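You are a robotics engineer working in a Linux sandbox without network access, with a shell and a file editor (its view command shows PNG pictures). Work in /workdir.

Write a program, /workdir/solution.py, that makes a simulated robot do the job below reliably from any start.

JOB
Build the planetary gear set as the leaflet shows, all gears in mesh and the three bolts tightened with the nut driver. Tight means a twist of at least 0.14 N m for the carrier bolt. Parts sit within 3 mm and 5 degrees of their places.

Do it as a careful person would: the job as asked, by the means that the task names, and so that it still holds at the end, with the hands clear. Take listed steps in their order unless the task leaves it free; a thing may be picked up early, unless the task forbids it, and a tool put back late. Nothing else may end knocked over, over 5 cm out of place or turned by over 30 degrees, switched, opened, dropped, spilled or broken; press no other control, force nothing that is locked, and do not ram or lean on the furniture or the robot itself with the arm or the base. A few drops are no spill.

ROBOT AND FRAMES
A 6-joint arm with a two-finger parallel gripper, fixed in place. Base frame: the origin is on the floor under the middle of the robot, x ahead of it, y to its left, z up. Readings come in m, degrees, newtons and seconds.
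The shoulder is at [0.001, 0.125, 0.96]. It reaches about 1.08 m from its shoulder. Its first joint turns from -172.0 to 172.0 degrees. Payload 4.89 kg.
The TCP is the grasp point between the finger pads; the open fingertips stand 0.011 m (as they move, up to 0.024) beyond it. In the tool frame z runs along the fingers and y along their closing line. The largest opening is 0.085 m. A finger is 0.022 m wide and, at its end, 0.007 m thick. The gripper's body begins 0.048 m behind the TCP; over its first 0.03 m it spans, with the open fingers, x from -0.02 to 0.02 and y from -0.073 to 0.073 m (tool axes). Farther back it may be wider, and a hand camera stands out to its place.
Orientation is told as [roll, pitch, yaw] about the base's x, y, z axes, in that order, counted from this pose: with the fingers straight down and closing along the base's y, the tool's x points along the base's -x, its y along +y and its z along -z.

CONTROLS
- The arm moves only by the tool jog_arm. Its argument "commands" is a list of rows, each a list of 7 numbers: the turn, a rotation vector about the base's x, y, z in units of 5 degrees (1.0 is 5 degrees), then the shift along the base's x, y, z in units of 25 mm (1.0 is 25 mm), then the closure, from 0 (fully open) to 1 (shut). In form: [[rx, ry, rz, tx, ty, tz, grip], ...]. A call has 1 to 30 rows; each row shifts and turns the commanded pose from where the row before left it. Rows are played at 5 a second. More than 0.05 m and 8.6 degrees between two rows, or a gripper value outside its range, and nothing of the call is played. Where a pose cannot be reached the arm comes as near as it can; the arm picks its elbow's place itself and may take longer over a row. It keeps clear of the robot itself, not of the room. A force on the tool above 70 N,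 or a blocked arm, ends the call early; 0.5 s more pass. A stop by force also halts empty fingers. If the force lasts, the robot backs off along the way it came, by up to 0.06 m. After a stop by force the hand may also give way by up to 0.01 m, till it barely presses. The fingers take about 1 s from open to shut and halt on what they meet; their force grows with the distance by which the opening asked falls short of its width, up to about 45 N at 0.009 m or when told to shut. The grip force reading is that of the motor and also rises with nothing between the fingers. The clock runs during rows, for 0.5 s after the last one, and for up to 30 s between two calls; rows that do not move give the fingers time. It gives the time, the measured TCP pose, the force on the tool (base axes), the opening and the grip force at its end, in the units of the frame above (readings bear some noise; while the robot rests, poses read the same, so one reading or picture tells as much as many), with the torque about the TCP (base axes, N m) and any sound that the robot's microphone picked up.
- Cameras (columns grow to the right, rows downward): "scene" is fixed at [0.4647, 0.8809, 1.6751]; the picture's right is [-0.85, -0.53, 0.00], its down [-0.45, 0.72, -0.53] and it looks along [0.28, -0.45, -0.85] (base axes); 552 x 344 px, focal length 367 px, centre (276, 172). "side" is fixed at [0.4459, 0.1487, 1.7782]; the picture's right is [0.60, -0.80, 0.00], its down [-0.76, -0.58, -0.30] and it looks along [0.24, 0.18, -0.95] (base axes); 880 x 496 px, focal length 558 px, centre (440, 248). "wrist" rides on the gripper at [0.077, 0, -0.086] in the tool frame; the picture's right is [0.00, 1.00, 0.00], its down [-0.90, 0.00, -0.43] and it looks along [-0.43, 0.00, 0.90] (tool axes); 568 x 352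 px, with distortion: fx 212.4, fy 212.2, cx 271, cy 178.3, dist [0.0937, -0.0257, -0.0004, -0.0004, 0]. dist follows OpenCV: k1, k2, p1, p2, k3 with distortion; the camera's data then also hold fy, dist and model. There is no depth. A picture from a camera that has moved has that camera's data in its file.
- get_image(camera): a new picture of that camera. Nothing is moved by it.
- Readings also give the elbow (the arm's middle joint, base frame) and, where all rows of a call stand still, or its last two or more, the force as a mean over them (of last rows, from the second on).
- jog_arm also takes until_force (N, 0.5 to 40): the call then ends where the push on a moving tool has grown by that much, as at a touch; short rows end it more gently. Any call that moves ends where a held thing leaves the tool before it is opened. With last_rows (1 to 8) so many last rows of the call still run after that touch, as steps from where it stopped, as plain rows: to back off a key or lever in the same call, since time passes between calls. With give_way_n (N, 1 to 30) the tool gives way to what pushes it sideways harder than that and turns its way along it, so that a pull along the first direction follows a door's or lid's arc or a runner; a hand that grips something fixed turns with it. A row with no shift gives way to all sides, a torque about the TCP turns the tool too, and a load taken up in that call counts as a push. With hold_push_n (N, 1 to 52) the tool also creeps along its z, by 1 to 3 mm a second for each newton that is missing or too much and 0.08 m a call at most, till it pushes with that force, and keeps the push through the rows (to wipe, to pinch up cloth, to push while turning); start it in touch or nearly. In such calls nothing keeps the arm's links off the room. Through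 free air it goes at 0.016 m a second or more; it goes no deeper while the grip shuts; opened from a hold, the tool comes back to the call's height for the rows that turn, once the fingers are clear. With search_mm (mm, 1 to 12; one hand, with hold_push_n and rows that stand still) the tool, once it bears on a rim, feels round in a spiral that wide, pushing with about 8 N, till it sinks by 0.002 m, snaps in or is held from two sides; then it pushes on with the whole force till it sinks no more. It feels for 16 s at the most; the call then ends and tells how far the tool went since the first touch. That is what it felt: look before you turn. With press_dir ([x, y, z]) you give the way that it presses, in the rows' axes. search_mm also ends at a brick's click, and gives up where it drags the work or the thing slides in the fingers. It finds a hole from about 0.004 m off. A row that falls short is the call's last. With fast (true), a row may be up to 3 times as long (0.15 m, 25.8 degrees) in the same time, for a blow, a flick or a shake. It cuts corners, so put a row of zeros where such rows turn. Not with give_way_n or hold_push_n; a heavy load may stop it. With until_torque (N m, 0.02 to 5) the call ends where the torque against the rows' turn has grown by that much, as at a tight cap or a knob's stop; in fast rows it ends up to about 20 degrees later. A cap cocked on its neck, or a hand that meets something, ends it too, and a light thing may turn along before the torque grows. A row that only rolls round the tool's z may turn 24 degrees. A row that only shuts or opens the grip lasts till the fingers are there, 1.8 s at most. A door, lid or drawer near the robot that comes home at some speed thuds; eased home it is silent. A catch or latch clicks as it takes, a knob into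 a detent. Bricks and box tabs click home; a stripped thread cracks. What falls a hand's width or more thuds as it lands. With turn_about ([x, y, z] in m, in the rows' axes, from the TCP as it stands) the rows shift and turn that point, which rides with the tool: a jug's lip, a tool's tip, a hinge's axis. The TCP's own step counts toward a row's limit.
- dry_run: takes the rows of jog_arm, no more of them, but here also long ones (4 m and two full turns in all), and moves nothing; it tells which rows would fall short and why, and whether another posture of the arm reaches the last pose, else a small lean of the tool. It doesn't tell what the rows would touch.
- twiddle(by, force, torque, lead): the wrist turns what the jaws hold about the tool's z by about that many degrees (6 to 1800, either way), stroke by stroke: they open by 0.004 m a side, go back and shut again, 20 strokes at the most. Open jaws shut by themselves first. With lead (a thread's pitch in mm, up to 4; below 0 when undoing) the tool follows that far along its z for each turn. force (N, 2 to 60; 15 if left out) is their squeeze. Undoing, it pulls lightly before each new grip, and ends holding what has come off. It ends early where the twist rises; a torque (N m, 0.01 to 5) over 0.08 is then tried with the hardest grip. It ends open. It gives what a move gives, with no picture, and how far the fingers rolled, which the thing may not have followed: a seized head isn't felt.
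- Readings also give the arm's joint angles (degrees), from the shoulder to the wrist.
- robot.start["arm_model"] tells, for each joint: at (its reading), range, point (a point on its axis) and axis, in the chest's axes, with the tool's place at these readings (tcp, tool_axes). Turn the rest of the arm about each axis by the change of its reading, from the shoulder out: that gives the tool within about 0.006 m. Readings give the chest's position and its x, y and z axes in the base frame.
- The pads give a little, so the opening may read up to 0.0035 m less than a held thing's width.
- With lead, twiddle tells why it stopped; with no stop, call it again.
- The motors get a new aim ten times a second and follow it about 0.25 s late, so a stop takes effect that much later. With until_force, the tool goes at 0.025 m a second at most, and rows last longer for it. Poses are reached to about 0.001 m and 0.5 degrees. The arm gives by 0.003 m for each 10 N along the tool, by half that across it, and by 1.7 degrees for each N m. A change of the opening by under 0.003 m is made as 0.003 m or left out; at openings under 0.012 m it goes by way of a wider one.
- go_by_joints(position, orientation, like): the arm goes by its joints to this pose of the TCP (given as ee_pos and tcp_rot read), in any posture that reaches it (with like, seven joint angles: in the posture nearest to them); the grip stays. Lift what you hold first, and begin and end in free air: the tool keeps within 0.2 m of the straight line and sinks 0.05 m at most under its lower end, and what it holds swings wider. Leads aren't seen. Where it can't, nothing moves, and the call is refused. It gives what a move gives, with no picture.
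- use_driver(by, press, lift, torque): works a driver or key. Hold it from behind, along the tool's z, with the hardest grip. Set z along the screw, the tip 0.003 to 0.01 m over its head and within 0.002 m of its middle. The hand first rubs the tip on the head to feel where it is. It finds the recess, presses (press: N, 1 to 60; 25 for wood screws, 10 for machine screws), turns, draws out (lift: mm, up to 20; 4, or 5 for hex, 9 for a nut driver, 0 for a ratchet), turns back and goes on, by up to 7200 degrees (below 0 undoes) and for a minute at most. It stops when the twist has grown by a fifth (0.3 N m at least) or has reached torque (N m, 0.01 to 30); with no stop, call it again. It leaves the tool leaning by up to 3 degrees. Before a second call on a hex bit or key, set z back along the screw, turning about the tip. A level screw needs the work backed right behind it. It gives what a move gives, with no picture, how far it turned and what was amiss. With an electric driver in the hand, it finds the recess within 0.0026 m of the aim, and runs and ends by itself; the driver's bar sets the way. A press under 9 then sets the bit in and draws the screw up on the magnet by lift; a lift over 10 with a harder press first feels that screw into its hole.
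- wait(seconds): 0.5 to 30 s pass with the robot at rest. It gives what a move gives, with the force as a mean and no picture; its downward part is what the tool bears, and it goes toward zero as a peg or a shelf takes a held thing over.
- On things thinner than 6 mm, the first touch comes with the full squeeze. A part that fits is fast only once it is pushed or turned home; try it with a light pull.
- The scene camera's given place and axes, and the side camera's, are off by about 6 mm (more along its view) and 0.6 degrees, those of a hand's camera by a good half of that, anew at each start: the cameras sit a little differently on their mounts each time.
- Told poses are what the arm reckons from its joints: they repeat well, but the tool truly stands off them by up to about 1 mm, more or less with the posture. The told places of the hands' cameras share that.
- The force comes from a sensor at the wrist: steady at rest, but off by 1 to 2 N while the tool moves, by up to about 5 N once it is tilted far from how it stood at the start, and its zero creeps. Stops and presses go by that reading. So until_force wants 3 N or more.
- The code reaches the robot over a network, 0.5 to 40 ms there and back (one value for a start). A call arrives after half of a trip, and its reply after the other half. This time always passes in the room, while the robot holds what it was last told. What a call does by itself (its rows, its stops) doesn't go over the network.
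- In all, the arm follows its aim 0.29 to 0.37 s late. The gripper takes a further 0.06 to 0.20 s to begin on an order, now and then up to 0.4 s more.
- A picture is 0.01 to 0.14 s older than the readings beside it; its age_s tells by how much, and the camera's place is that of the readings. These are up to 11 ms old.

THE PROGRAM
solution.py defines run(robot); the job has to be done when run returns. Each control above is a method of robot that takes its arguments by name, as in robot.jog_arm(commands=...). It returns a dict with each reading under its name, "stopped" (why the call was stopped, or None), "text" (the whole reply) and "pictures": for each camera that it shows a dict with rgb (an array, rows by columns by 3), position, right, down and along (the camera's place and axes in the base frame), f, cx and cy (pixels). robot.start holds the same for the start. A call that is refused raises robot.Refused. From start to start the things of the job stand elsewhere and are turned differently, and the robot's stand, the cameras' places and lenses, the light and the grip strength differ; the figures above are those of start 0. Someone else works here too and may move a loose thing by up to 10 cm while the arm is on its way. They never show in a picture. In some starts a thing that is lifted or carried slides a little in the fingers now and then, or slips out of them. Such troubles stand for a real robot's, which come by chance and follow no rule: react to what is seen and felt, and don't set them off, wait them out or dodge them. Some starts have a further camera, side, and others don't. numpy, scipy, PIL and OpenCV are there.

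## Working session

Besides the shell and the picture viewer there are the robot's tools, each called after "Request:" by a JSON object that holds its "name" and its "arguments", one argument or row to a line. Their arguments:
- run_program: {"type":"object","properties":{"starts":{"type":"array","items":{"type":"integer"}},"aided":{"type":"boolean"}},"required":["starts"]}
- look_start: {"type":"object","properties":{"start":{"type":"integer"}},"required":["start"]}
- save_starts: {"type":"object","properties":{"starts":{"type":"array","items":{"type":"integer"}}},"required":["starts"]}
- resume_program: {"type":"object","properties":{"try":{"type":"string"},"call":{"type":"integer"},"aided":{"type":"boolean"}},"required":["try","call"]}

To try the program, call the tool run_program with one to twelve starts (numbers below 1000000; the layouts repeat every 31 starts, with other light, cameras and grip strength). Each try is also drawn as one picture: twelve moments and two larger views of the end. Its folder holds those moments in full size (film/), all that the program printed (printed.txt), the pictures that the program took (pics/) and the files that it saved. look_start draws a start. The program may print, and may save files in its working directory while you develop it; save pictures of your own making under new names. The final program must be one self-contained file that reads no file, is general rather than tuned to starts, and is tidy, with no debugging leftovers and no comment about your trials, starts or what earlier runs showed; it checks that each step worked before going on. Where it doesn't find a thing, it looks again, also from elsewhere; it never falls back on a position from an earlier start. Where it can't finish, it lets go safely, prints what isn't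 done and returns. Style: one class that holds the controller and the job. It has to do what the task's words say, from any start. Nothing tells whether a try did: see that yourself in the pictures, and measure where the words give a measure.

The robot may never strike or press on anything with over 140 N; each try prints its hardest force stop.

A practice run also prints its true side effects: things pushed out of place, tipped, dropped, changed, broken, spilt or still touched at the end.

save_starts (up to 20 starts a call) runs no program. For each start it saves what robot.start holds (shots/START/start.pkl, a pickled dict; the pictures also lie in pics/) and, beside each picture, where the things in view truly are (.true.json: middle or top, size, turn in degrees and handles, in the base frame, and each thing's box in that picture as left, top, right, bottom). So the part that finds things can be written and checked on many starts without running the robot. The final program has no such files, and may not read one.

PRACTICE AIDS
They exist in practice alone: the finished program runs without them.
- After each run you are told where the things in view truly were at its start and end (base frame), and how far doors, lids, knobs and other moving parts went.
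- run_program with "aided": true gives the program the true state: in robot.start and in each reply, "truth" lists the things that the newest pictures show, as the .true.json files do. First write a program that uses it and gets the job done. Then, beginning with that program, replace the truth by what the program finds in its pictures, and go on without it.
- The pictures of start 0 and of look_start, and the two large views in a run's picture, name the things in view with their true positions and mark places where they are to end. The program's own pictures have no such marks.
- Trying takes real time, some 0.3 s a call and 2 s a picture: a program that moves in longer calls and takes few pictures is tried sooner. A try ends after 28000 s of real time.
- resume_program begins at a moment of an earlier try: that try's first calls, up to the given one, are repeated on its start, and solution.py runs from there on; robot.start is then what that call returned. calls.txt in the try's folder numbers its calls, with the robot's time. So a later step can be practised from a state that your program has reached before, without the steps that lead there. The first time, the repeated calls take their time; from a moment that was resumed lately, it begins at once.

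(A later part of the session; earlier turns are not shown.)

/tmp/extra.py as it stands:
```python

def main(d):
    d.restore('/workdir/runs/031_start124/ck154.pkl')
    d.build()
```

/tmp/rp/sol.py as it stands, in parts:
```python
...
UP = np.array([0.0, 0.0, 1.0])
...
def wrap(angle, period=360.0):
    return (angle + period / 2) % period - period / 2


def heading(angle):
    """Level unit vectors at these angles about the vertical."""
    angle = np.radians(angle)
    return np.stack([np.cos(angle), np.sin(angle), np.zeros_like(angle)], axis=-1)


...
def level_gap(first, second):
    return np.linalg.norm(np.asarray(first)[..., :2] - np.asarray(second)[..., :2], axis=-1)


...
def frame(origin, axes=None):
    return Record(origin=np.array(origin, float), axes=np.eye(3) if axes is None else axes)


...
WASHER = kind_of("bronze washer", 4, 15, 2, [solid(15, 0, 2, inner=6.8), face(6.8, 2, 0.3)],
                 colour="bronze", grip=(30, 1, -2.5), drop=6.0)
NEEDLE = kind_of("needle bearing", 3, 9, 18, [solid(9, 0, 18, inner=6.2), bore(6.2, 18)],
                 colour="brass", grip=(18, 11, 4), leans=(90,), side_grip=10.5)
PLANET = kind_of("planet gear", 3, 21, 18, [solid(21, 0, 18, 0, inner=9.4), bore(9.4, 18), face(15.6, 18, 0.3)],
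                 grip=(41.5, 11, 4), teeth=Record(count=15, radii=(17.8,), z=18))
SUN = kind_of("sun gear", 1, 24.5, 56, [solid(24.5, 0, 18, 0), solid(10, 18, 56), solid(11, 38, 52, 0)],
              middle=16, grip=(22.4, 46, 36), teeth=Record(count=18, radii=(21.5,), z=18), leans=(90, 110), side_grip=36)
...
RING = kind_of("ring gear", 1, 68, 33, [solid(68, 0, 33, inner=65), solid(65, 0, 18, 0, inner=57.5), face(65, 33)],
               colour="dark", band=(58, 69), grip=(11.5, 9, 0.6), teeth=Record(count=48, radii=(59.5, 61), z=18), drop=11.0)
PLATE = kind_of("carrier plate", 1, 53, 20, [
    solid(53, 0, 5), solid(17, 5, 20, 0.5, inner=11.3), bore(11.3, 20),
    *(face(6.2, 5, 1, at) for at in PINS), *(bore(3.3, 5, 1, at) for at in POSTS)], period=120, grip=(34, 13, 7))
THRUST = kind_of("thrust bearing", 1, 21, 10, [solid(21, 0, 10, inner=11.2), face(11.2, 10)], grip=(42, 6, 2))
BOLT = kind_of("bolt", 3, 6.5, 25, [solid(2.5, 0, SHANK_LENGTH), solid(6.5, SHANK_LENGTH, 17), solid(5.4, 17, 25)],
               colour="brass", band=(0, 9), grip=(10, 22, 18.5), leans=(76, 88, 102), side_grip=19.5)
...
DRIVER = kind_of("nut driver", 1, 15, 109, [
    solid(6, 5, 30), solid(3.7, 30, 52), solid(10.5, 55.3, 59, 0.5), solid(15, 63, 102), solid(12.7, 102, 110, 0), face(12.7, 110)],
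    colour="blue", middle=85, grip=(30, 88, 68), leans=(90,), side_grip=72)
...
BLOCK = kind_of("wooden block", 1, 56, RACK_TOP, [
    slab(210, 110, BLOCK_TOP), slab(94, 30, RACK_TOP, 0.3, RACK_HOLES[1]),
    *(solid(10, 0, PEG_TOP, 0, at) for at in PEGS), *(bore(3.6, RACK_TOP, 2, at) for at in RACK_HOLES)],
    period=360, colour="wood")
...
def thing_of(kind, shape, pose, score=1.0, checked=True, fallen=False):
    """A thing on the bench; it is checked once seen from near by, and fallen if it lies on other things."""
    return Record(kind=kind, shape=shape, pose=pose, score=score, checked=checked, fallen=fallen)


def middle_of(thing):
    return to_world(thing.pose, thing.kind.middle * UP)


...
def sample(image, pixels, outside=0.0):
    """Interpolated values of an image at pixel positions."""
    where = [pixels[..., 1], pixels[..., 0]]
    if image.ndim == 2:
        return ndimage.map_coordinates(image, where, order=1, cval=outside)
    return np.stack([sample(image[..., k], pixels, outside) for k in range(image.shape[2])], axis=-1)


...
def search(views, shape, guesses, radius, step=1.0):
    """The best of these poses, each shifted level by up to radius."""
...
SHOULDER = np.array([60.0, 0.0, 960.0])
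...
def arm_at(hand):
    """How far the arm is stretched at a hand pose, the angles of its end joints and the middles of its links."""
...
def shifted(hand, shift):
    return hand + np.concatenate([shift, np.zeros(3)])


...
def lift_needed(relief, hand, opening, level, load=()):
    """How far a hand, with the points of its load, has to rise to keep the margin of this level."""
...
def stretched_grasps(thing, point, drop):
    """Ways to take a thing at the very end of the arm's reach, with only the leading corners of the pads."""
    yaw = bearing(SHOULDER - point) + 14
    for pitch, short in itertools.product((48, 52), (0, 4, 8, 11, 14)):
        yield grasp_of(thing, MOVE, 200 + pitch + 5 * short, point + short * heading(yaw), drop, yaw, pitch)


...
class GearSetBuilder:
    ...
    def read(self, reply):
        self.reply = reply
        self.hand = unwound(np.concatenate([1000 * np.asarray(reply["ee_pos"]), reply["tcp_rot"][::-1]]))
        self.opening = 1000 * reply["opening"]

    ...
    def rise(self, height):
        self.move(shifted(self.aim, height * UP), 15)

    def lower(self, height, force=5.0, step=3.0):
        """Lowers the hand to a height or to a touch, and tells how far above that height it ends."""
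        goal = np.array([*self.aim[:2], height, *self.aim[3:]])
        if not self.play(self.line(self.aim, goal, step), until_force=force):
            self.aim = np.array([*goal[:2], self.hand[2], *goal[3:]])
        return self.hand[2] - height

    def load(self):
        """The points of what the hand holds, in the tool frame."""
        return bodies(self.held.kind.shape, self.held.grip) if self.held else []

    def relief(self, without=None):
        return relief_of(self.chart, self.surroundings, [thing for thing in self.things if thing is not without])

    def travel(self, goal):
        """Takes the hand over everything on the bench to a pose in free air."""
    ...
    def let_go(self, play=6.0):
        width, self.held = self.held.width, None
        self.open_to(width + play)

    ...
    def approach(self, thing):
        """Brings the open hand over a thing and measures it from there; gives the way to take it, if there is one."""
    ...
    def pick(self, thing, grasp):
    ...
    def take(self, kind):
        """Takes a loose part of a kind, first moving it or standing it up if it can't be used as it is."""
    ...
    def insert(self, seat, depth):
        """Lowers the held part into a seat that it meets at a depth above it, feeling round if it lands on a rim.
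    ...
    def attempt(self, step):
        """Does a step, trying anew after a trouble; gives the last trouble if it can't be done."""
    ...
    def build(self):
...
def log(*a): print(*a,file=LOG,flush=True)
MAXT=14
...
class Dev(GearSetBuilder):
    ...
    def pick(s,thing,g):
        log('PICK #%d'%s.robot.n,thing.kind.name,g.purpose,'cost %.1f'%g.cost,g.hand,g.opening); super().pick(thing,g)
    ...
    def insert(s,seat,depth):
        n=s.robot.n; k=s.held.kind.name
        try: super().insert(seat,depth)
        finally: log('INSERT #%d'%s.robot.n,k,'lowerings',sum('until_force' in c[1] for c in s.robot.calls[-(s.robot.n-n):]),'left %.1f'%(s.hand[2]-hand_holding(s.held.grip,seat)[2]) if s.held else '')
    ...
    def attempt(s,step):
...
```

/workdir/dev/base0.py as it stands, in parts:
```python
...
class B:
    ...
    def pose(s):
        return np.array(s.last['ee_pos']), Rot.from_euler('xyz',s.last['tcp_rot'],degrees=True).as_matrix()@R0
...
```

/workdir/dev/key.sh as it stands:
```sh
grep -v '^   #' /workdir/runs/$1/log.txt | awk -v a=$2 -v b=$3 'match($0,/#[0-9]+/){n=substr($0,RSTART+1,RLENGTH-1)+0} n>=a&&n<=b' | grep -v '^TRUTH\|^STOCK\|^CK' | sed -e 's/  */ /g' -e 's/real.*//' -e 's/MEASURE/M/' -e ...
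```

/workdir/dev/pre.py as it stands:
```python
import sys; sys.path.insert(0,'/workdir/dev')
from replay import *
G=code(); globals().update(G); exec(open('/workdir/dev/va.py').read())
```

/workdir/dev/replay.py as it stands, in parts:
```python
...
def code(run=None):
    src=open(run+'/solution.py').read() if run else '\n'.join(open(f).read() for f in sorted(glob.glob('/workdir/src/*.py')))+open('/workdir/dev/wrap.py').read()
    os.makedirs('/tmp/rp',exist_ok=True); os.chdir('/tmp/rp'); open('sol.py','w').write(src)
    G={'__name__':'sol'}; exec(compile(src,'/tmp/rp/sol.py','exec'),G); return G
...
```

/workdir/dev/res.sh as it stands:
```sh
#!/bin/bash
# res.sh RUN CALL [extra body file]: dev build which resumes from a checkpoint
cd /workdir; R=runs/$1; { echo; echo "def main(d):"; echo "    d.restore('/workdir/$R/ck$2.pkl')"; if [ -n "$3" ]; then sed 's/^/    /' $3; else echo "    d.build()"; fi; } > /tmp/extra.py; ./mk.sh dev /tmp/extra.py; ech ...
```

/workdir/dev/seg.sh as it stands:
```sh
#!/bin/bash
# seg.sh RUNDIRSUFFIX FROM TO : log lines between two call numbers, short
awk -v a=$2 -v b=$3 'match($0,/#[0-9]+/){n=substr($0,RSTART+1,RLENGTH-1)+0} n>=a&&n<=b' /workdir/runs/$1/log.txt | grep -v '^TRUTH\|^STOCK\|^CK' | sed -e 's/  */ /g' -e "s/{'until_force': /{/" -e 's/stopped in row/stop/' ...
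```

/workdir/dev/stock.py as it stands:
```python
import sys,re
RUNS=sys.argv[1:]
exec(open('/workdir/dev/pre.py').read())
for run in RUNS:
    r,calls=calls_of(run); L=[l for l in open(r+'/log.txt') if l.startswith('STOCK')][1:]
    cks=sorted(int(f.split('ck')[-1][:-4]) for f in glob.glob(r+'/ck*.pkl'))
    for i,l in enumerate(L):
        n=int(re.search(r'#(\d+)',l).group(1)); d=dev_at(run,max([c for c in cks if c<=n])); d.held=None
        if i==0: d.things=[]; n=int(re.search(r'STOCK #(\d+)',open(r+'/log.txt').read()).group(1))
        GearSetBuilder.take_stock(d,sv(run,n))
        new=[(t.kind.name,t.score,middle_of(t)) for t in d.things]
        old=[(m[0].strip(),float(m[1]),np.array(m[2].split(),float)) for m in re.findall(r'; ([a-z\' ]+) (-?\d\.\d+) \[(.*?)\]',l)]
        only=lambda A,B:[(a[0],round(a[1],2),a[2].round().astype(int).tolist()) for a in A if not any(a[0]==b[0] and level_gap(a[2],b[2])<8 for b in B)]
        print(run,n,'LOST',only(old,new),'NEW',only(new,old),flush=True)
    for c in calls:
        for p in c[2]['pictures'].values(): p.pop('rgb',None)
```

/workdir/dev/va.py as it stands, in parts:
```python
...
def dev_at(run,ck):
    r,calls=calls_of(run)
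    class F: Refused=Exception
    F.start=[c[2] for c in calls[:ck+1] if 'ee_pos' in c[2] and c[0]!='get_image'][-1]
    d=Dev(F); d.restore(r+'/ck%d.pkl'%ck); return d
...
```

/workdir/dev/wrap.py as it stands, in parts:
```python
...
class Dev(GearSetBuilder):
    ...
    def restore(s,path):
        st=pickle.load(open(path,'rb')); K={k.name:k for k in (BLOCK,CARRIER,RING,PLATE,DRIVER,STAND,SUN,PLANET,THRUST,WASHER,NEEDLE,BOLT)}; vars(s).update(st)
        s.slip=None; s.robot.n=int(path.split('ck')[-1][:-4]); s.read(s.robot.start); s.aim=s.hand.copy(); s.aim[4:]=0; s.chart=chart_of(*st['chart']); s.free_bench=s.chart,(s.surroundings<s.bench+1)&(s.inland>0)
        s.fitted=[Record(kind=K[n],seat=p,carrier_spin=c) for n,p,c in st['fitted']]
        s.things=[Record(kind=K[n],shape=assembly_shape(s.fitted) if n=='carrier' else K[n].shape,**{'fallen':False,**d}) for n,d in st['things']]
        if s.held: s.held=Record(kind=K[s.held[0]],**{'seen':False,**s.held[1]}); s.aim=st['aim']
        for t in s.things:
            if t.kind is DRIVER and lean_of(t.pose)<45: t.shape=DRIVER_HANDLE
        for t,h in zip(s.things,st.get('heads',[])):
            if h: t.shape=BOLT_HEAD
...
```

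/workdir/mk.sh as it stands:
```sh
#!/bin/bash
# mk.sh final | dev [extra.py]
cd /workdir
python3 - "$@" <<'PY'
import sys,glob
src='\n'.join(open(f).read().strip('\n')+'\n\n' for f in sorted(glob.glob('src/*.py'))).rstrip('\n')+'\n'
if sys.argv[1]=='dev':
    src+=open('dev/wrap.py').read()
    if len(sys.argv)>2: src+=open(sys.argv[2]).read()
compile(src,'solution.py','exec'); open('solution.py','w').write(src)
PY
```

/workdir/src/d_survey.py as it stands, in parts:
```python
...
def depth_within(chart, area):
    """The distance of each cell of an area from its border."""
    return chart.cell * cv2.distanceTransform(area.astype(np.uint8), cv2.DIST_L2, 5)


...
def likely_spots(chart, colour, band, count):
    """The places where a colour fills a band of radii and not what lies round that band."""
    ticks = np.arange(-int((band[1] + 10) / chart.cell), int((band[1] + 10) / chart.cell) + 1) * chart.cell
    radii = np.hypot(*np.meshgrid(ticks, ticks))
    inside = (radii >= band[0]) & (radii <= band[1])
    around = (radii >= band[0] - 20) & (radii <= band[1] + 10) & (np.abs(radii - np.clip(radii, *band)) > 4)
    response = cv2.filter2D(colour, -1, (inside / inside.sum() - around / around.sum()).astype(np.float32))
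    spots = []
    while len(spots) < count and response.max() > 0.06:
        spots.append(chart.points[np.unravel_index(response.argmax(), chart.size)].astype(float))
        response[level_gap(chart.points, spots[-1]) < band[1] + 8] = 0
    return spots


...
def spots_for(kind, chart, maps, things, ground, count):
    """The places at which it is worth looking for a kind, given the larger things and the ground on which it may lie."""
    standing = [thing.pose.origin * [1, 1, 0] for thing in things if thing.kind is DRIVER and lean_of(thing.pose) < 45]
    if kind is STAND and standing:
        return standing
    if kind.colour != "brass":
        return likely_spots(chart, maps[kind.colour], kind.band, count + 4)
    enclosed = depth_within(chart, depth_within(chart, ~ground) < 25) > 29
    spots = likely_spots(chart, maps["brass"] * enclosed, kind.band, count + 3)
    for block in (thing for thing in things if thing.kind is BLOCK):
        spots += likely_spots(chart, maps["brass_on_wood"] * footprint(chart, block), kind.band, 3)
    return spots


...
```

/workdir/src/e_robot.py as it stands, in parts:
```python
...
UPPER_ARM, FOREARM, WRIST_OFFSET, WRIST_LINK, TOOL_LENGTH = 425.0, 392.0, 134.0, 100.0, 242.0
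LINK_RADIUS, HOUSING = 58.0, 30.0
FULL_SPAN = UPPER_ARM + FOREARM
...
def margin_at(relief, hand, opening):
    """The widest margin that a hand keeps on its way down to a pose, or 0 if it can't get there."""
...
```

```bash
cd /workdir; cat > /tmp/e.py <<'E'
import sys; sys.path.insert(0,'dev'); from ed import *
f='src/d_survey.py'
sub(f,'''    spots = likely_spots(chart, maps["brass"] * enclosed, kind.band, count + 3)
    for block in (thing for thing in things if thing.kind is BLOCK):
        spots += likely_spots(chart, maps["brass_on_wood"] * footprint(chart, block), kind.band, 3)
    return spots
''','''    spots = []
    for block in (footprint(chart, thing) for thing in things if thing.kind is BLOCK):
        spots += [spot for name in ("brass", "brass_on_wood") for spot in likely_spots(chart, maps[name] * block, kind.band, 3)]
        enclosed &= depth_within(chart, ~block) > 3
    return spots + likely_spots(chart, maps["brass"] * enclosed, kind.band, count + 5)
''')
E
python3 /tmp/e.py; python3 dev/stock.py 032_start220 031_start14 032_start124 032_start225 032_start227 > /tmp/a.log 2>&1 & python3 dev/stock.py 031_start154 032_start219 032_start224 032_start226 032_start228 > /tmp/b.log 2>&1; wait; cat /tmp/a.log /tmp/b.log | grep -v 'LOST \[\] NEW \[\]'
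```

```text
032_start220 35 LOST [('bolt', 0.3, [541, 425, 760]), ('needle bearing', 0.29, [927, 128, 750]), ('needle bearing', 0.25, [560, 381, 751])] NEW [('bolt', 0.32, [1120, -350, 745])]
032_start220 230 LOST [('sun gear', 0.59, [472, 959, 764])] NEW [('sun gear', 0.58, [484, 573, 756])]
032_start220 326 LOST [('bolt', 0.29, [540, 425, 759])] NEW [('bolt', 0.28, [542, 447, 757])]
031_start14 28 LOST [('needle bearing', 0.3, [1108, 284, 748])] NEW [('needle bearing', 0.28, [902, 284, 747])]
031_start14 201 LOST [('sun gear', 0.34, [929, 688, 763]), ('needle bearing', 0.22, [545, 545, 753])] NEW [('sun gear', 0.28, [524, 801, 755]), ('needle bearing', 0.31, [635, 713, 755]), ('needle bearing', 0.23, [638, 662, 756])]
031_start14 311 LOST [('bolt', 0.23, [542, 600, 757])] NEW [('bolt', 0.23, [643, 610, 750])]
031_start14 525 LOST [] NEW [('bolt', 0.24, [610, 730, 751])]
032_start124 27 LOST [('needle bearing', 0.27, [987, -378, 749])] NEW [('needle bearing', 0.22, [731, 675, 755]), ('bolt', 0.26, [980, -362, 744])]
032_start227 34 LOST [('needle bearing', 0.22, [618, 702, 755])] NEW [('needle bearing', 0.37, [1156, 35, 749]), ('needle bearing', 0.27, [955, 61, 747])]
031_start154 33 LOST [('needle bearing', 0.28, [959, 69, 749])] NEW []
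031_start154 667 LOST [('bolt', 0.28, [688, 665, 749])] NEW [('bolt', 0.24, [588, 490, 755])]
032_start219 35 LOST [] NEW [('needle bearing', 0.3, [919, 115, 748])]
032_start219 188 LOST [('bolt', 0.23, [711, 444, 753])] NEW [('needle bearing', 0.25, [716, 548, 755]), ('bolt', 0.23, [606, 390, 755]), ('needle bearing', 0.27, [1158, 117, 747])]
032_start226 34 LOST [('needle bearing', 0.27, [957, 155, 747]), ('bolt', 0.25, [633, 679, 746]), ('needle bearing', 0.23, [659, 691, 754])] NEW [('needle bearing', 0.24, [1060, 128, 748])]
032_start228 35 LOST [('needle bearing', 0.23, [703, 630, 755]), ('bolt', 0.22, [1167, 56, 748])] NEW []
```

```bash
cd /workdir; grep -h '^MEASURE.*bolt' runs/032_start226/log.txt | cut -c1-110; grep -m2 '^STOCK' runs/032_start226/log.txt | grep -o '\(bolt\|needle\)[^;]*;' | tr '\n' ' '
```

```text
MEASURE #379 bolt 0.59 [536.69 423.54 744.13] moved [-1.29 -0.26 -2.32] lean 78.4 spin 120.0 TRUE d=[-0.31 -1.
MEASURE #398 bolt 0.52 [624.65 557.69 763.97] moved [-1.04 -0.15  0.  ] lean 0.0 spin 43.2 TRUE d=[-1.35  0.69
MEASURE #417 bolt 0.59 [537.56 636.59 743.95] moved [-0.47  0.74 -2.69] lean 76.2 spin -49.8 TRUE d=[-176.44  
MEASURE #436 bolt 0.52 [625.48 557.47 763.97] moved [ 0.01 -0.05  0.  ] lean 0.0 spin 43.3 TRUE d=[-88.52 162.
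MEASURE #455 bolt 0.52 [765.61 635.05 744.79] moved [ 3.05  1.46 -2.11] lean 87.3 spin -65.2 TRUE d=[ 51.61 24
MEASURE #460 bolt 0.62 [764.04 635.14 744.  ] moved [-1.56  0.09 -0.8 ] lean 76.8 spin -59.4 TRUE d=[ 50.04 24
MEASURE #466 bolt 0.54 [763.89 635.25 744.71] moved [-0.16  0.11  0.71] lean 86.0 spin -57.4 TRUE d=[ 49.89 24
MEASURE #483 bolt 0.60 [577.66 408.7  744.29] moved [-2.34 -1.3  -0.39] lean 80.4 spin 134.7 TRUE d=[-136.34  
MEASURE #502 bolt 0.50 [625.28 556.51 763.97] moved [ 0.05 -0.44  0.  ] lean 0.0 spin 43.4 TRUE d=[-88.72 161.
needle bearing 0.81 [580 424 750] L0; needle bearing 0.78 [537 476 751] L0; needle bearing 0.75 [567 524 751] L0; bolt 0.46 [537 633 749] L82; bolt 0.42 [536 422 751] L89; bolt 0.34 [762 630 748] L105; needle bearing 0.26 [954 153 748] L90; needle bearing 0.83 [582 426 748] L0; needle bearing 0.77 [539 478 748] L0; needle bearing 0.76 [569 527 748] L0; bolt 0.49 [538 636 747] L81; bolt 0.47 [538 424 746] L97; bolt 0.36 [763 634 747] L108; needle bearing 0.27 [957 155 747] L92; bolt 0.25 [633 679 746] L75; 
```

```bash
cd /workdir; cat > dev/slips.py <<'E'
import glob,re,numpy as np
n=0
for d in sorted(glob.glob('/workdir/runs/0[2-9]*_start*')):
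    try: L=open(d+'/log.txt').read().split('\n')
    except: continue
    n+=1
    for i,l in enumerate(L):
        if l.startswith('TROUBLE') and 'slipped' in l:
            ps=[j for j in range(i) if L[j].startswith('PICK')]
            if not ps: continue
            j=ps[-1]; C=[m for m in L[j:i] if m.startswith('   #')]
            P=[np.array(re.search(r't=\d+ \[(.*?)\]',m).group(1).split(),float) for m in C]; T=[int(re.search(r't=(\d+)',m).group(1)) for m in C]
            if len(P)<5: continue
            print(d[-12:],re.search(r'the (.*) slipped',l).group(1),re.search(r' (fit|move|raise) ',L[j]).group(1),'calls after grip',len(C)-4,'dt',T[-2]-T[3],T[-1]-T[3],'dist',round(np.linalg.norm(P[-2]-P[3])),round(np.linalg.norm(P[-1]-P[3])))
print(n)
E
python3 dev/slips.py
```

```text
/023_start10 ring gear fit calls after grip 54 dt 79 80 dist 237 237
/023_start13 ring gear fit calls after grip 3 dt 5 7 dist 320 303
/023_start14 sun gear move calls after grip 2 dt 1 3 dist 15 108
/023_start14 ring gear fit calls after grip 4 dt 7 10 dist 213 243
/023_start19 planet gear fit calls after grip 9 dt 27 29 dist 495 422
/023_start19 sun gear fit calls after grip 2 dt 2 4 dist 15 118
/023_start19 ring gear fit calls after grip 63 dt 88 90 dist 253 273
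s/023_start2 planet gear fit calls after grip 1 dt 0 2 dist 0 15
s/023_start2 ring gear fit calls after grip 2 dt 1 4 dist 15 192
s/023_start2 ring gear fit calls after grip 2 dt 1 3 dist 14 145
s/023_start2 ring gear fit calls after grip 2 dt 1 4 dist 15 155
s/023_start2 ring gear fit calls after grip 2 dt 1 4 dist 15 154
s/023_start2 ring gear fit calls after grip 2 dt 1 4 dist 15 131
/023_start21 nut driver fit calls after grip 371 dt 757 760 dist 76 315
/023_start28 planet gear fit calls after grip 2 dt 1 4 dist 15 151
/023_start28 ring gear fit calls after grip 4 dt 7 10 dist 213 240
s/023_start4 ring gear fit calls after grip 4 dt 8 10 dist 313 333
s/023_start7 ring gear fit calls after grip 4 dt 8 10 dist 250 276
/025_start11 bolt raise calls after grip 173 dt 283 285 dist 546 449
/025_start11 bolt raise calls after grip 2 dt 1 4 dist 15 144
s/025_start2 nut driver fit calls after grip 98 dt 309 312 dist 423 159
s/025_start3 bolt raise calls after grip 5 dt 10 12 dist 169 168
s/025_start7 bolt raise calls after grip 2 dt 1 7 dist 15 373
/026_start16 bolt raise calls after grip 2 dt 2 5 dist 15 114
s/026_start6 planet gear fit calls after grip 2 dt 2 4 dist 14 159
/029_start23 bolt raise calls after grip 2 dt 1 8 dist 15 234
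/030_start14 planet gear fit calls after grip 1 dt 0 1 dist 0 17
030_start142 needle bearing fit calls after grip 2 dt 1 5 dist 15 329
030_start142 planet gear fit calls after grip 1 dt 0 2 dist 0 16
030_start150 planet gear fit calls after grip 1 dt 0 2 dist 0 16
/030_start19 planet gear fit calls after grip 2 dt 1 4 dist 16 139
/030_start28 bolt move calls after grip 2 dt 1 7 dist 16 91
031_start129 bolt move calls after grip 2 dt 2 8 dist 15 103
031_start150 planet gear fit calls after grip 1 dt 0 2 dist 0 17
83
```

```bash
cd /workdir; grep -h '^ODD' runs/0[23]*/log.txt | sed 's/ODD #[0-9]* //' | sed -E 's/[0-9.]+/N/g' | sort | uniq -c | sort -rn | head; python3 - <<'E'
import glob,re,numpy as np
M=[]
for d in sorted(glob.glob('/workdir/runs/029*')+glob.glob('/workdir/runs/03*')):
    L=open(d+'/log.txt').read().split('\n')
    for i,l in enumerate(L):
        if l.startswith('STROKE') and 'True' in l:
            M.append((eval(re.search(r' M (\[.*?\])',L[i-2]).group(1))[2],float(re.search(r'level (\S+)',l).group(1))))
M=np.array(M); print(len(M),np.percentile(M[:,0],[0,10,50,90,100]),np.sort(M[:,1]).round(1)[[0,1,2,-8,-7,-6,-5,-4,-3,-2,-1]])
E
```

```text
    968 {'stops so far': 'N, the hardest at N N'}
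      8 {'heard': 'thud'}
      7 {'the forearm leant on something, up to N N': ''}
      6 {'out of reach, approached as far as the arm can': 'row N (row N: joint N at its end (N is at the shoulder); short by N m and N degrees)'}
      1 {'heard': 'thud, thud'}
84 [0.22  0.253 0.3   0.38  0.48 ] [-0.8 -0.6 -0.5  0.7  0.8  0.9  0.9  1.   1.9  2.6  3. ]
```

```bash
cd /workdir; python3 - <<'E'
import glob,re,numpy as np,collections
N=collections.Counter()
for d in sorted(glob.glob('/workdir/runs/029*')+glob.glob('/workdir/runs/03*')):
    L=open(d+'/log.txt').read().split('\n'); lv=[]
    for i,l in enumerate(L):
        if l.startswith('STROKE'):
            lv.append(float(re.search(r'level (\S+)',l).group(1)))
            if 'True' in l:
                N[len(lv)]+=1
                if lv[-1]>1.5 or len(lv)<7: print(d[-12:],lv,[x.split(' t=')[1][:100] for x in L[i-3:i-1]])
                lv=[]
print(N)
E
```

```text
/029_start22 [5.4, 10.1, 9.8, 9.0, 1.2, 7.0, 2.6] ['1434 [665.6 346.8 866.3] [26.7 -0.1  0. ] F [-0.6, -0.9, 0.0] M [0.06, 0.03, 0.18] op 28.8 35.0    ', '1436 [665.8 346.9 866.3] [23.9  0.   0. ] F [-2.8, -2.0, 0.2] M [0.06, 0.11, 0.22] op 28.8 35.3    ']
s/029_start6 [4.5, 9.5, 9.8, 8.8, 1.1, 7.3, 1.9] ['1203 [ 539.4 -618.5  869. ] [-56.9   0.2  -0.1] F [-0.2, -2.2, -0.9] M [0.14, -0.08, 0.25] op 28.9 4', '1204 [ 539.5 -618.7  869. ] [-59.8   0.3   0. ] F [-0.7, -1.9, -0.5] M [0.12, -0.13, 0.26] op 28.9 4']
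032_start124 [12.9, 12.4, 9.8, 9.1, 8.3, 7.9, 3.0] ['1667 [830.5 312.  864.9] [-83.   -0.4   0. ] F [-0.7, 0.6, -0.7] M [-0.09, 0.01, 0.14] op 28.9 32.1 ', '1668 [830.6 311.9 864.9] [-86.3  -0.3  -0.1] F [-0.3, 0.4, -0.8] M [-0.22, -0.07, 0.25] op 28.9 32.1']
Counter({7: 56, 8: 22, 9: 5, 19: 1})
```

```bash
cd /workdir; grep -m1 '^CK' runs/032_start225/log.txt; cat > /tmp/body.py <<'E'
t=min([t for t in d.things if t.kind is NEEDLE],key=lambda t:level_gap(t.pose.origin,[476,594]))
d.approach(t)
g=[g for g in stretched_grasps(t,t.pose.origin+11*UP,10)][7]; g.pose=t.pose; g.opening=30
d.travel(shifted(g.hand,45*UP)); d.pick(t,g)
far=thing_of(NEEDLE,NEEDLE.shape,frame(SHOULDER*[1,1,0]+1081*heading(np.array(53.))+d.bench*UP))
h=[g for g in stretched_grasps(far,far.pose.origin+11*UP,10)][7].hand; log('SPAN',arm_at(h).span)
d.travel(shifted(h,12*UP)); d.lower(h[2]-1,4); d.let_go(12); d.rise(35)
first=[1]
def step():
    if first: first.pop(); raise RuntimeError('test')
    d.take(NEEDLE)
d.candidates=lambda k: sorted([t for t in d.things if t.kind is k],key=lambda t:level_gap(middle_of(t),far.pose.origin))[:1]
d.troubles=11; log('RESULT',d.attempt(step))
E
dev/res.sh 032_start225 46 /tmp/body.py
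```

```text
CK 46
runs/032_start225
```

Request:
{"name": "resume_program", "arguments": {
  "try": "032_start225",
  "call": 46,
  "aided": true
}}

```text
start 225: the program ran to its end; ended at 153 s after 21 calls; force stops 0; side effects: none; picture: runs/033_start225/film.png
truly, at the start (base frame, m): planet carrier middle [0.751, 0.272, 0.757], turned -116.0 degrees; bronze thrust washer middle [0.621, 0.574, 0.759], turned -104.0 degrees; bronze thrust washer middle [0.609, 0.528, 0.759], turned -104.0 degrees; bronze thrust washer middle [0.597, 0.481, 0.759], turned -104.0 degrees; bronze thrust washer middle [0.585, 0.435, 0.759], turned -104.0 degrees; needle bearing middle [0.476, 0.594, 0.749], turned 169.0 degrees; planet gear middle [0.493, 0.067, 0.749], turned -158.0 degrees; needle bearing middle [0.572, 0.262, 0.749], turned -132.0 degrees; planet gear middle [0.576, 0.203, 0.749], turned 72.0 degrees; needle bearing middle [0.469, 0.36, 0.749], turned 0.0 degrees; planet gear middle [0.725, -0.148, 0.749], turned 155.0 degrees; sun gear middle [0.7, 0.517, 0.768], turned 94.0 degrees; ring gear middle [0.629, 0.045, 0.756], turned 84.0 degrees; carrier plate middle [0.749, 0.682, 0.75], turned 132.0 degrees; thrust bearing middle [0.555, -0.115, 0.745], turned 17.0 degrees; carrier bolt middle [0.54, 0.311, 0.747], turned 61.0 degrees
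truly, at the end (base frame, m): planet carrier middle [0.751, 0.272, 0.757], turned -116.0 degrees; bronze thrust washer middle [0.621, 0.574, 0.759], turned -104.0 degrees; bronze thrust washer middle [0.609, 0.528, 0.759], turned -104.0 degrees; bronze thrust washer middle [0.597, 0.481, 0.759], turned -104.0 degrees; bronze thrust washer middle [0.585, 0.435, 0.759], turned -104.0 degrees; needle bearing middle [0.715, 0.865, 0.749], turned 166.0 degrees; planet gear middle [0.493, 0.067, 0.749], turned -158.0 degrees; needle bearing middle [0.572, 0.262, 0.749], turned -132.0 degrees; planet gear middle [0.576, 0.203, 0.749], turned 72.0 degrees; needle bearing middle [0.469, 0.36, 0.749], turned 0.0 degrees; planet gear middle [0.725, -0.148, 0.749], turned 155.0 degrees; sun gear middle [0.701, 0.519, 0.768], turned 93.0 degrees; ring gear middle [0.629, 0.045, 0.756], turned 84.0 degrees; carrier plate middle [0.749, 0.682, 0.75], turned 132.0 degrees; thrust bearing middle [0.555, -0.115, 0.745], turned 17.0 degrees; carrier bolt middle [0.54, 0.311, 0.747], turned 61.0 degrees
n.py", line 1745, in recover
    self.survey()
    ~~~~~~~~~~~^^
  File "solution.py", line 1214, in survey
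    scene, views, visited = make_view(self.robot.start["pictures"]["scene"], np.zeros(6)), [], []
                                      ~~~~~~~~~~~~~~~~~~~~~~~~~~~~^^^^^^^^^
KeyError: 'scene'
```

```bash
cd /workdir; ls -d runs/033*; dev/key.sh 033_start225 0 400 170; grep '^STOCK' runs/033_start225/log.txt | grep -o 'needle[^;]*'
```

```text
runs/033_start225
M #51 needle bearing 0.81 [475.31 594.32 748. ] moved [ 0.38 0.86 -0.6 ] lean 0.0 spin 0.0 TRUE d=[-0.69 0.32 -1. ] tilt 0 
PICK #52 needle bearing move cost 295.3 [ 469.03 577.91 763.39 -110.95 52. 0. ] 30
SPAN 813.8437432827538
ODD #58 {'the forearm leant on something, up to 9 N': ''}
ODD #59 {'the forearm leant on something, up to 57 N': '', 'hardest press of base, trunk or arm so far': '56 N'}
ODD #60 {'the forearm leant on something, up to 56 N': '', 'hardest press of base, trunk or arm so far': '56 N'}
ODD #61 {'the forearm leant on something, up to 51 N': '', 'hardest press of base, trunk or arm so far': '56 N'}
TROUBLE #61 ('test') in ['step']
ODD #64 {'hardest press of base, trunk or arm so far': '56 N'}
ODD #65 {'hardest press of base, trunk or arm so far': '56 N'}
TROUBLE #65 KeyError('scene') in ['<lambda>', 'recover', 'survey']
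Traceback (most recent call last):
 File "solution.py", line 1869, in g
 try: return f()
 ~^^
 File "solution.py", line 1878, in <lambda>
 s.recover=wrapped(lambda: GearSetBuilder.recover(s))
 ~~~~~~~~~~~~~~~~~~~~~~^^^
 File "solution.py", line 1745, in recover
 self.survey()
 ~~~~~~~~~~~^^
 File "solution.py", line 1214, in survey
 scene, views, visited = make_view(self.robot.start["pictures"]["scene"], np.zeros(6)), [], []
 ~~~~~~~~~~~~~~~~~~~~~~~~~~~~^^^^^^^^^
KeyError: 'scene'

Traceback (most recent call last):
 File "solution.py", line 1922, in run
 try: main(d)
 ~~~~^^^
 File "solution.py", line 1958, in main
 d.troubles=11; log('RESULT',d.attempt(step))
 ~~~~~~~~~^^^^^^
 File "solution.py", line 1879, in attempt
 r=super().attempt(wrapped(step))
 File "solution.py", line 1755, in attempt
 self.recover()
 ~~~~~~~~~~~~^^
 File "solution.py", line 1869, in g
 try: return f()
 ~^^
 File "solution.py", line 1878, in <lambda>
 s.recover=wrapped(lambda: GearSetBuilder.recover(s))
 ~~~~~~~~~~~~~~~~~~~~~~^^^
 File "solution.py", line 1745, in recover
 self.survey()
 ~~~~~~~~~~~^^
 File "solution.py", line 1214, in survey
 scene, views, visited = make_view(self.robot.start["pictures"]["scene"], np.zeros(6)), [], []
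 ~~~~~~~~~~~~~~~~~~~~~~~~~~~~^^^^^^^^^
KeyError: 'scene'

END 
```

```bash
cd /workdir; dev/seg.sh 033_start225 56 61 150 | grep -v ODD; cat > /tmp/t.py <<'E'
exec(open('/workdir/dev/pre.py').read())
calls=pickle.load(open('/workdir/runs/033_start225/calls.pkl','rb'))
d=dev_at('032_start225',46); rel=d.relief()
for n in (12,13,15):
    c=calls[n][2]; hand=np.r_[np.array(c['ee_pos'])*1000,c['tcp_rot'][::-1]]; a=arm_at(hand); P=a.links
    print(n,c['joint angles'],c['elbow'],'lift',lift_needed(rel,hand,20,0)); print(P[:11].round().astype(int).tolist()); print(np.hypot(np.maximum(level_gap(P,[700,517])-10,0),P[:,2]-796).round())
E
python3 /tmp/t.py
```

```text
 #56 1 [469.4 578.9 763.9] [-110.9 53.3 -0.2] F [-1.8, 1.6, -1.2] M [0.05, -0.14, -0.28] op 17.6 35.5 
 #57 3 [469.6 578.7 778.2] [-110.9 53.3 -0.2] F [-1.4, 1.4, -1.6] M [0.12, -0.14, -0.27] op 17.6 35.9 
SPAN 813.8437432827538
 #58 18 [703.4 847.5 778.2] [-112.8 52.4 0.1] F [-1.4, 1.0, -1.7] M [0.14, -0.14, -0.22] op 17.6 36.4 
 #59 5 {4} [705.3 849.2 781.5] [-112.2 53.3 0.9] F [-1.5, 1.7, -0.7] M [-0.02, -0.11, -0.3] op 17.6 36.1 
 #60 1 [705. 849. 780.5] [-112.3 53.1 0.8] F [-1.9, 1.2, -1.1] M [0.07, -0.17, -0.33] op 29.6 0.0 
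 #61 4 [703.7 847.4 796. ] [-113. 52.2 -0.1] F [-2.0, 1.3, -1.2] M [0.08, -0.17, -0.32] op 29.6 0.2 
TROUBLE #61 RuntimeError('test') in ['step']
12 [41.0, 91.7, 0.0, 12.7, 153.7, 69.6, 163.3] [0.376, 0.284, 0.9469] lift 11.211885327408709
[[629, 671, 926], [604, 650, 888], [580, 628, 850], [565, 615, 827], [644, 707, 895], [619, 649, 944], [623, 578, 850], [687, 504, 850], [689, 546, 842], [667, 527, 850], [631, 495, 863]]
[206. 179. 163. 160. 213. 207. 103.  55.  51.  59.  91. 134. 181. 229. 277.]
13 [40.9, 93.6, 0.0, 9.0, 153.0, 69.6, 163.3] [0.376, 0.2829, 0.9329] lift 11.647856753620317
[[628, 671, 926], [604, 650, 888], [580, 629, 849], [566, 617, 826], [644, 708, 896], [619, 649, 944], [624, 579, 849], [688, 505, 849], [690, 547, 842], [668, 528, 849], [632, 496, 861]]
[206. 179. 163. 160. 214. 207. 102.  53.  51.  58.  89. 132. 179. 227. 275.]
15 [40.9, 89.0, 0.0, 15.5, 153.7, 69.6, 163.3] [0.3759, 0.2839, 0.9671] lift -7.5922339928420115
[[629, 671, 944], [605, 650, 906], [580, 628, 869], [565, 616, 846], [645, 708, 914], [620, 649, 963], [624, 578, 869], [687, 504, 869], [690, 546, 861], [668, 527, 869], [631, 495, 881]]
[218. 189. 170. 165. 222. 221. 114.  73.  68.  76. 105. 146. 191. 237. 285.]
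```

```bash
cd /workdir; sed -i 's/^LINK_RADIUS, HOUSING = 58.0, 30.0/LINK_RADIUS, HOUSING = 62.0, 26.0/' src/e_robot.py; python3 - <<'E'
import sys; sys.path.insert(0,'dev'); from ed import *
sub('dev/wrap.py',"        s.fitted=[Record(kind=K[n],seat=p","        if hasattr(s.robot._r,'get_image'): s.robot.start={**s.robot.start,'pictures':s.robot._r.get_image(camera='scene')['pictures']}\n        s.fitted=[Record(kind=K[n],seat=p")
s=open('/tmp/body.py').read().split('\n')
s[4:6]=['for b in range(50,70):','    far=thing_of(NEEDLE,NEEDLE.shape,frame(SHOULDER*[1,1,0]+1078*heading(np.array(b*1.))+d.bench*UP))','    h=[g for g in stretched_grasps(far,far.pose.origin+11*UP,10)][7].hand','    if margin_at(d.relief(),h,30): break',"log('SPAN',b,arm_at(h).span)"]
open('/tmp/body.py','w').write('\n'.join(s))
E
dev/res.sh 032_start225 46 /tmp/body.py
```

```text
runs/032_start225
```

Request:
{"name": "resume_program", "arguments": {
  "try": "032_start225",
  "call": 46,
  "aided": true
}}

```text
start 225: the program ran to its end; ended at 371 s after 114 calls; force stops 0; side effects: gs needle0 is still touched; picture: runs/034_start225/film.png
truly, at the start (base frame, m): planet carrier middle [0.751, 0.272, 0.757], turned -116.0 degrees; bronze thrust washer middle [0.621, 0.574, 0.759], turned -104.0 degrees; bronze thrust washer middle [0.609, 0.528, 0.759], turned -104.0 degrees; bronze thrust washer middle [0.597, 0.481, 0.759], turned -104.0 degrees; bronze thrust washer middle [0.585, 0.435, 0.759], turned -104.0 degrees; needle bearing middle [0.476, 0.594, 0.749], turned 169.0 degrees; planet gear middle [0.493, 0.067, 0.749], turned -158.0 degrees; needle bearing middle [0.572, 0.262, 0.749], turned -132.0 degrees; planet gear middle [0.576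, 0.203, 0.749], turned 72.0 degrees; needle bearing middle [0.469, 0.36, 0.749], turned 0.0 degrees; planet gear middle [0.725, -0.148, 0.749], turned 155.0 degrees; sun gear middle [0.7, 0.517, 0.768], turned 94.0 degrees; ring gear middle [0.629, 0.045, 0.756], turned 84.0 degrees; carrier plate middle [0.749, 0.682, 0.75], turned 132.0 degrees; thrust bearing middle [0.555, -0.115, 0.745], turned 17.0 degrees; carrier bolt middle [0.54, 0.311, 0.747], turned 61.0 degrees
truly, at the end (base frame, m): planet carrier middle [0.751, 0.272, 0.757], turned -116.0 degrees; bronze thrust washer middle [0.621, 0.574, 0.759], turned -104.0 degrees; bronze thrust washer middle [0.609, 0.528, 0.759], turned -104.0 degrees; bronze thrust washer middle [0.597, 0.481, 0.759], turned -104.0 degrees; bronze thrust washer middle [0.585, 0.435, 0.759], turned -104.0 degrees; needle bearing middle [0.531, 0.68, 0.764], turned -174.0 degrees; planet gear middle [0.493, 0.067, 0.749], turned -158.0 degrees; needle bearing middle [0.572, 0.262, 0.749], turned -132.0 degrees; planet gear middle [0.576, 0.203, 0.749], turned 72.0 degrees; needle bearing middle [0.469, 0.36, 0.749], turned 0.0 degrees; planet gear middle [0.725, -0.148, 0.749], turned 155.0 degrees; sun gear middle [0.7, 0.517, 0.768], turned 94.0 degrees; ring gear middle [0.629, 0.045, 0.756], turned 84.0 degrees; carrier plate middle [0.749, 0.682, 0.75], turned 132.0 degrees; carrier bolt middle [0.54, 0.311, 0.747], turned 61.0 degrees; carrier bolt middle [0.52, 0.259, 0.747], turned -126.0 degrees
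```

```bash
cd /workdir; dev/key.sh 034_start225 0 400 170 | head -40; grep '^STOCK' runs/034_start225/log.txt | grep -o 'needle[^;]*'
```

```text
M #51 needle bearing 0.82 [475.41 594.2 748. ] moved [ 0.48 0.74 -0.6 ] lean 0.0 spin 0.0 TRUE d=[-0.59 0.2 -1. ] tilt 0 
PICK #52 needle bearing move cost 295.3 [ 469.12 577.79 763.39 -110.96 52. 0. ] 30
SPAN 58 810.8334637901191
TROUBLE #61 ('test') in ['step']
TROUBLE #98 ('there is no needle bearing in sight that the fingers can take') in ['step', 'take']
M #140 needle bearing 0.80 [631.12 914.57 748. ] moved [-0.29 2.3 0.6 ] lean 0.0 spin 0.0 TRUE d=[-0.88 0.57 -1. ] tilt 0 
PICK #140 needle bearing move cost 300.3 [ 625.7 897.86 763.4 -107.98 52. 0. ] 30
M #154 needle bearing 0.80 [529.83 680.24 748. ] moved [-0.16 0.2 -0.05] lean 0.0 spin 0.0 TRUE d=[-1.17 0.24 -1. ] tilt 0 
PICK #154 needle bearing fit cost 0.1 [529.83 680.24 766.91 60. 0. 0. ] 30
RESULT None
END 
needle bearing 0.78 [468 360 750] L0
needle bearing 0.77 [571 262 749] L0
needle bearing 0.64 [632 914 748] L0
needle bearing 0.24 [ 994 -389  748] L90
needle bearing 0.77 [571 262 750] L0
needle bearing 0.75 [468 359 748] L0
needle bearing 0.69 [631 912 747] L0
needle bearing 0.23 [1105 -303  748] L90
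```

```bash
cd /workdir; cat > /tmp/t.py <<'E'
import glob,re,numpy as np
for d in sorted(glob.glob('/workdir/runs/02[5-9]*_start*')+glob.glob('/workdir/runs/03*')):
    try: L=open(d+'/log.txt').read().split('\n')
    except: continue
    for i,l in enumerate(L):
        if l.startswith('TROUBLE') and 'slipped' in l:
            k=re.search(r'the (.*) slipped',l).group(1)
            j=[j for j in range(i) if L[j].startswith('PICK')][-1]
            p=np.array(re.search(r'\[(.*?)\]',L[j-1]).group(1).split(),float) if L[j-1].startswith('MEAS') else None
            S=[m for m in L[i:] if m.startswith('STOCK')]
            if p is None or not S: continue
            c=[(round(np.linalg.norm(np.array(a.split(),float)[:2]-p[:2])),s,b) for s,a,b in re.findall(k+r' (\d\.\d+) \[(.*?)\] (L\d+)',S[0])]
            print(d[-12:],k,sorted(c)[:2])
E
python3 /tmp/t.py
```

```text
/025_start11 bolt [(166, '0.30', 'L78'), (217, '0.25', 'L91')]
/025_start11 bolt [(21, '0.34', 'L86'), (387, '0.31', 'L76')]
s/025_start2 nut driver [(274, '0.54', 'L86')]
s/025_start3 bolt [(179, '0.27', 'L84')]
s/025_start7 bolt [(291, '0.43', 'L76'), (376, '0.23', 'L86')]
/026_start16 bolt [(78, '0.50', 'L83')]
s/026_start6 planet gear [(243, '0.81', 'L0'), (243, '0.83', 'L0')]
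/029_start23 bolt [(99, '0.32', 'L89'), (131, '0.28', 'L83')]
/030_start14 planet gear [(9, '0.78', 'L0'), (113, '0.81', 'L0')]
030_start142 needle bearing [(258, '0.64', 'L92'), (334, '0.74', 'L0')]
030_start142 planet gear [(12, '0.74', 'L0')]
030_start150 planet gear [(2, '0.87', 'L0')]
/030_start19 planet gear [(61, '0.80', 'L0'), (217, '0.81', 'L0')]
/030_start28 bolt [(57, '0.42', 'L77'), (73, '0.47', 'L75')]
031_start129 bolt [(76, '0.46', 'L93'), (294, '0.27', 'L91')]
031_start150 planet gear [(2, '0.81', 'L0'), (415, '0.86', 'L0')]
```

```bash
cd /workdir; cat > dev/inject.py <<'E'

import random
def main(d):
    global MAXT; MAXT=25
    rnd=random.Random(os.getcwd())
    todo=[(DRIVER,0)]+rnd.sample([(WASHER,rnd.randrange(4)),(NEEDLE,rnd.randrange(3)),(PLANET,rnd.randrange(3)),(SUN,0),(RING,0),(PLATE,0),(BOLT,rnd.randrange(6)),(THRUST,0)],3)
    log('INJECT PLAN',[(k.name,i) for k,i in todo]); count={}; pick=d.pick; real=d.robot._r; armed=[]
    class R:
        def __getattr__(s,n): return getattr(real,n)
        def jog_arm(s,commands,**k):
            if not armed or len(commands)<7: return real.jog_arm(commands=commands,**k)
            g=armed.pop(); n=rnd.randrange(0,min(9,len(commands)-4)); log('INJECT row',n,'of',len(commands))
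            real.jog_arm(commands=commands[:n]+[r[:6]+[g] for r in commands[n:n+3]])
            real.jog_arm(commands=[[0]*6+[g]])
            return real.jog_arm(commands=[[0,0,0,0,0,1,g],[0]*6+[1.0],[0]*6+[1.0]])
    d.robot._r=R()
    def p(thing,g):
        pick(thing,g); k=d.held.kind; i=count.get(k.name,0); count[k.name]=i+1
        if any(k is a and i==b for a,b in todo): armed.append(float(1-(d.held.width+16)/85))
    d.pick=p; d.build()
E
./mk.sh dev dev/inject.py
```

```text
(no output)
```

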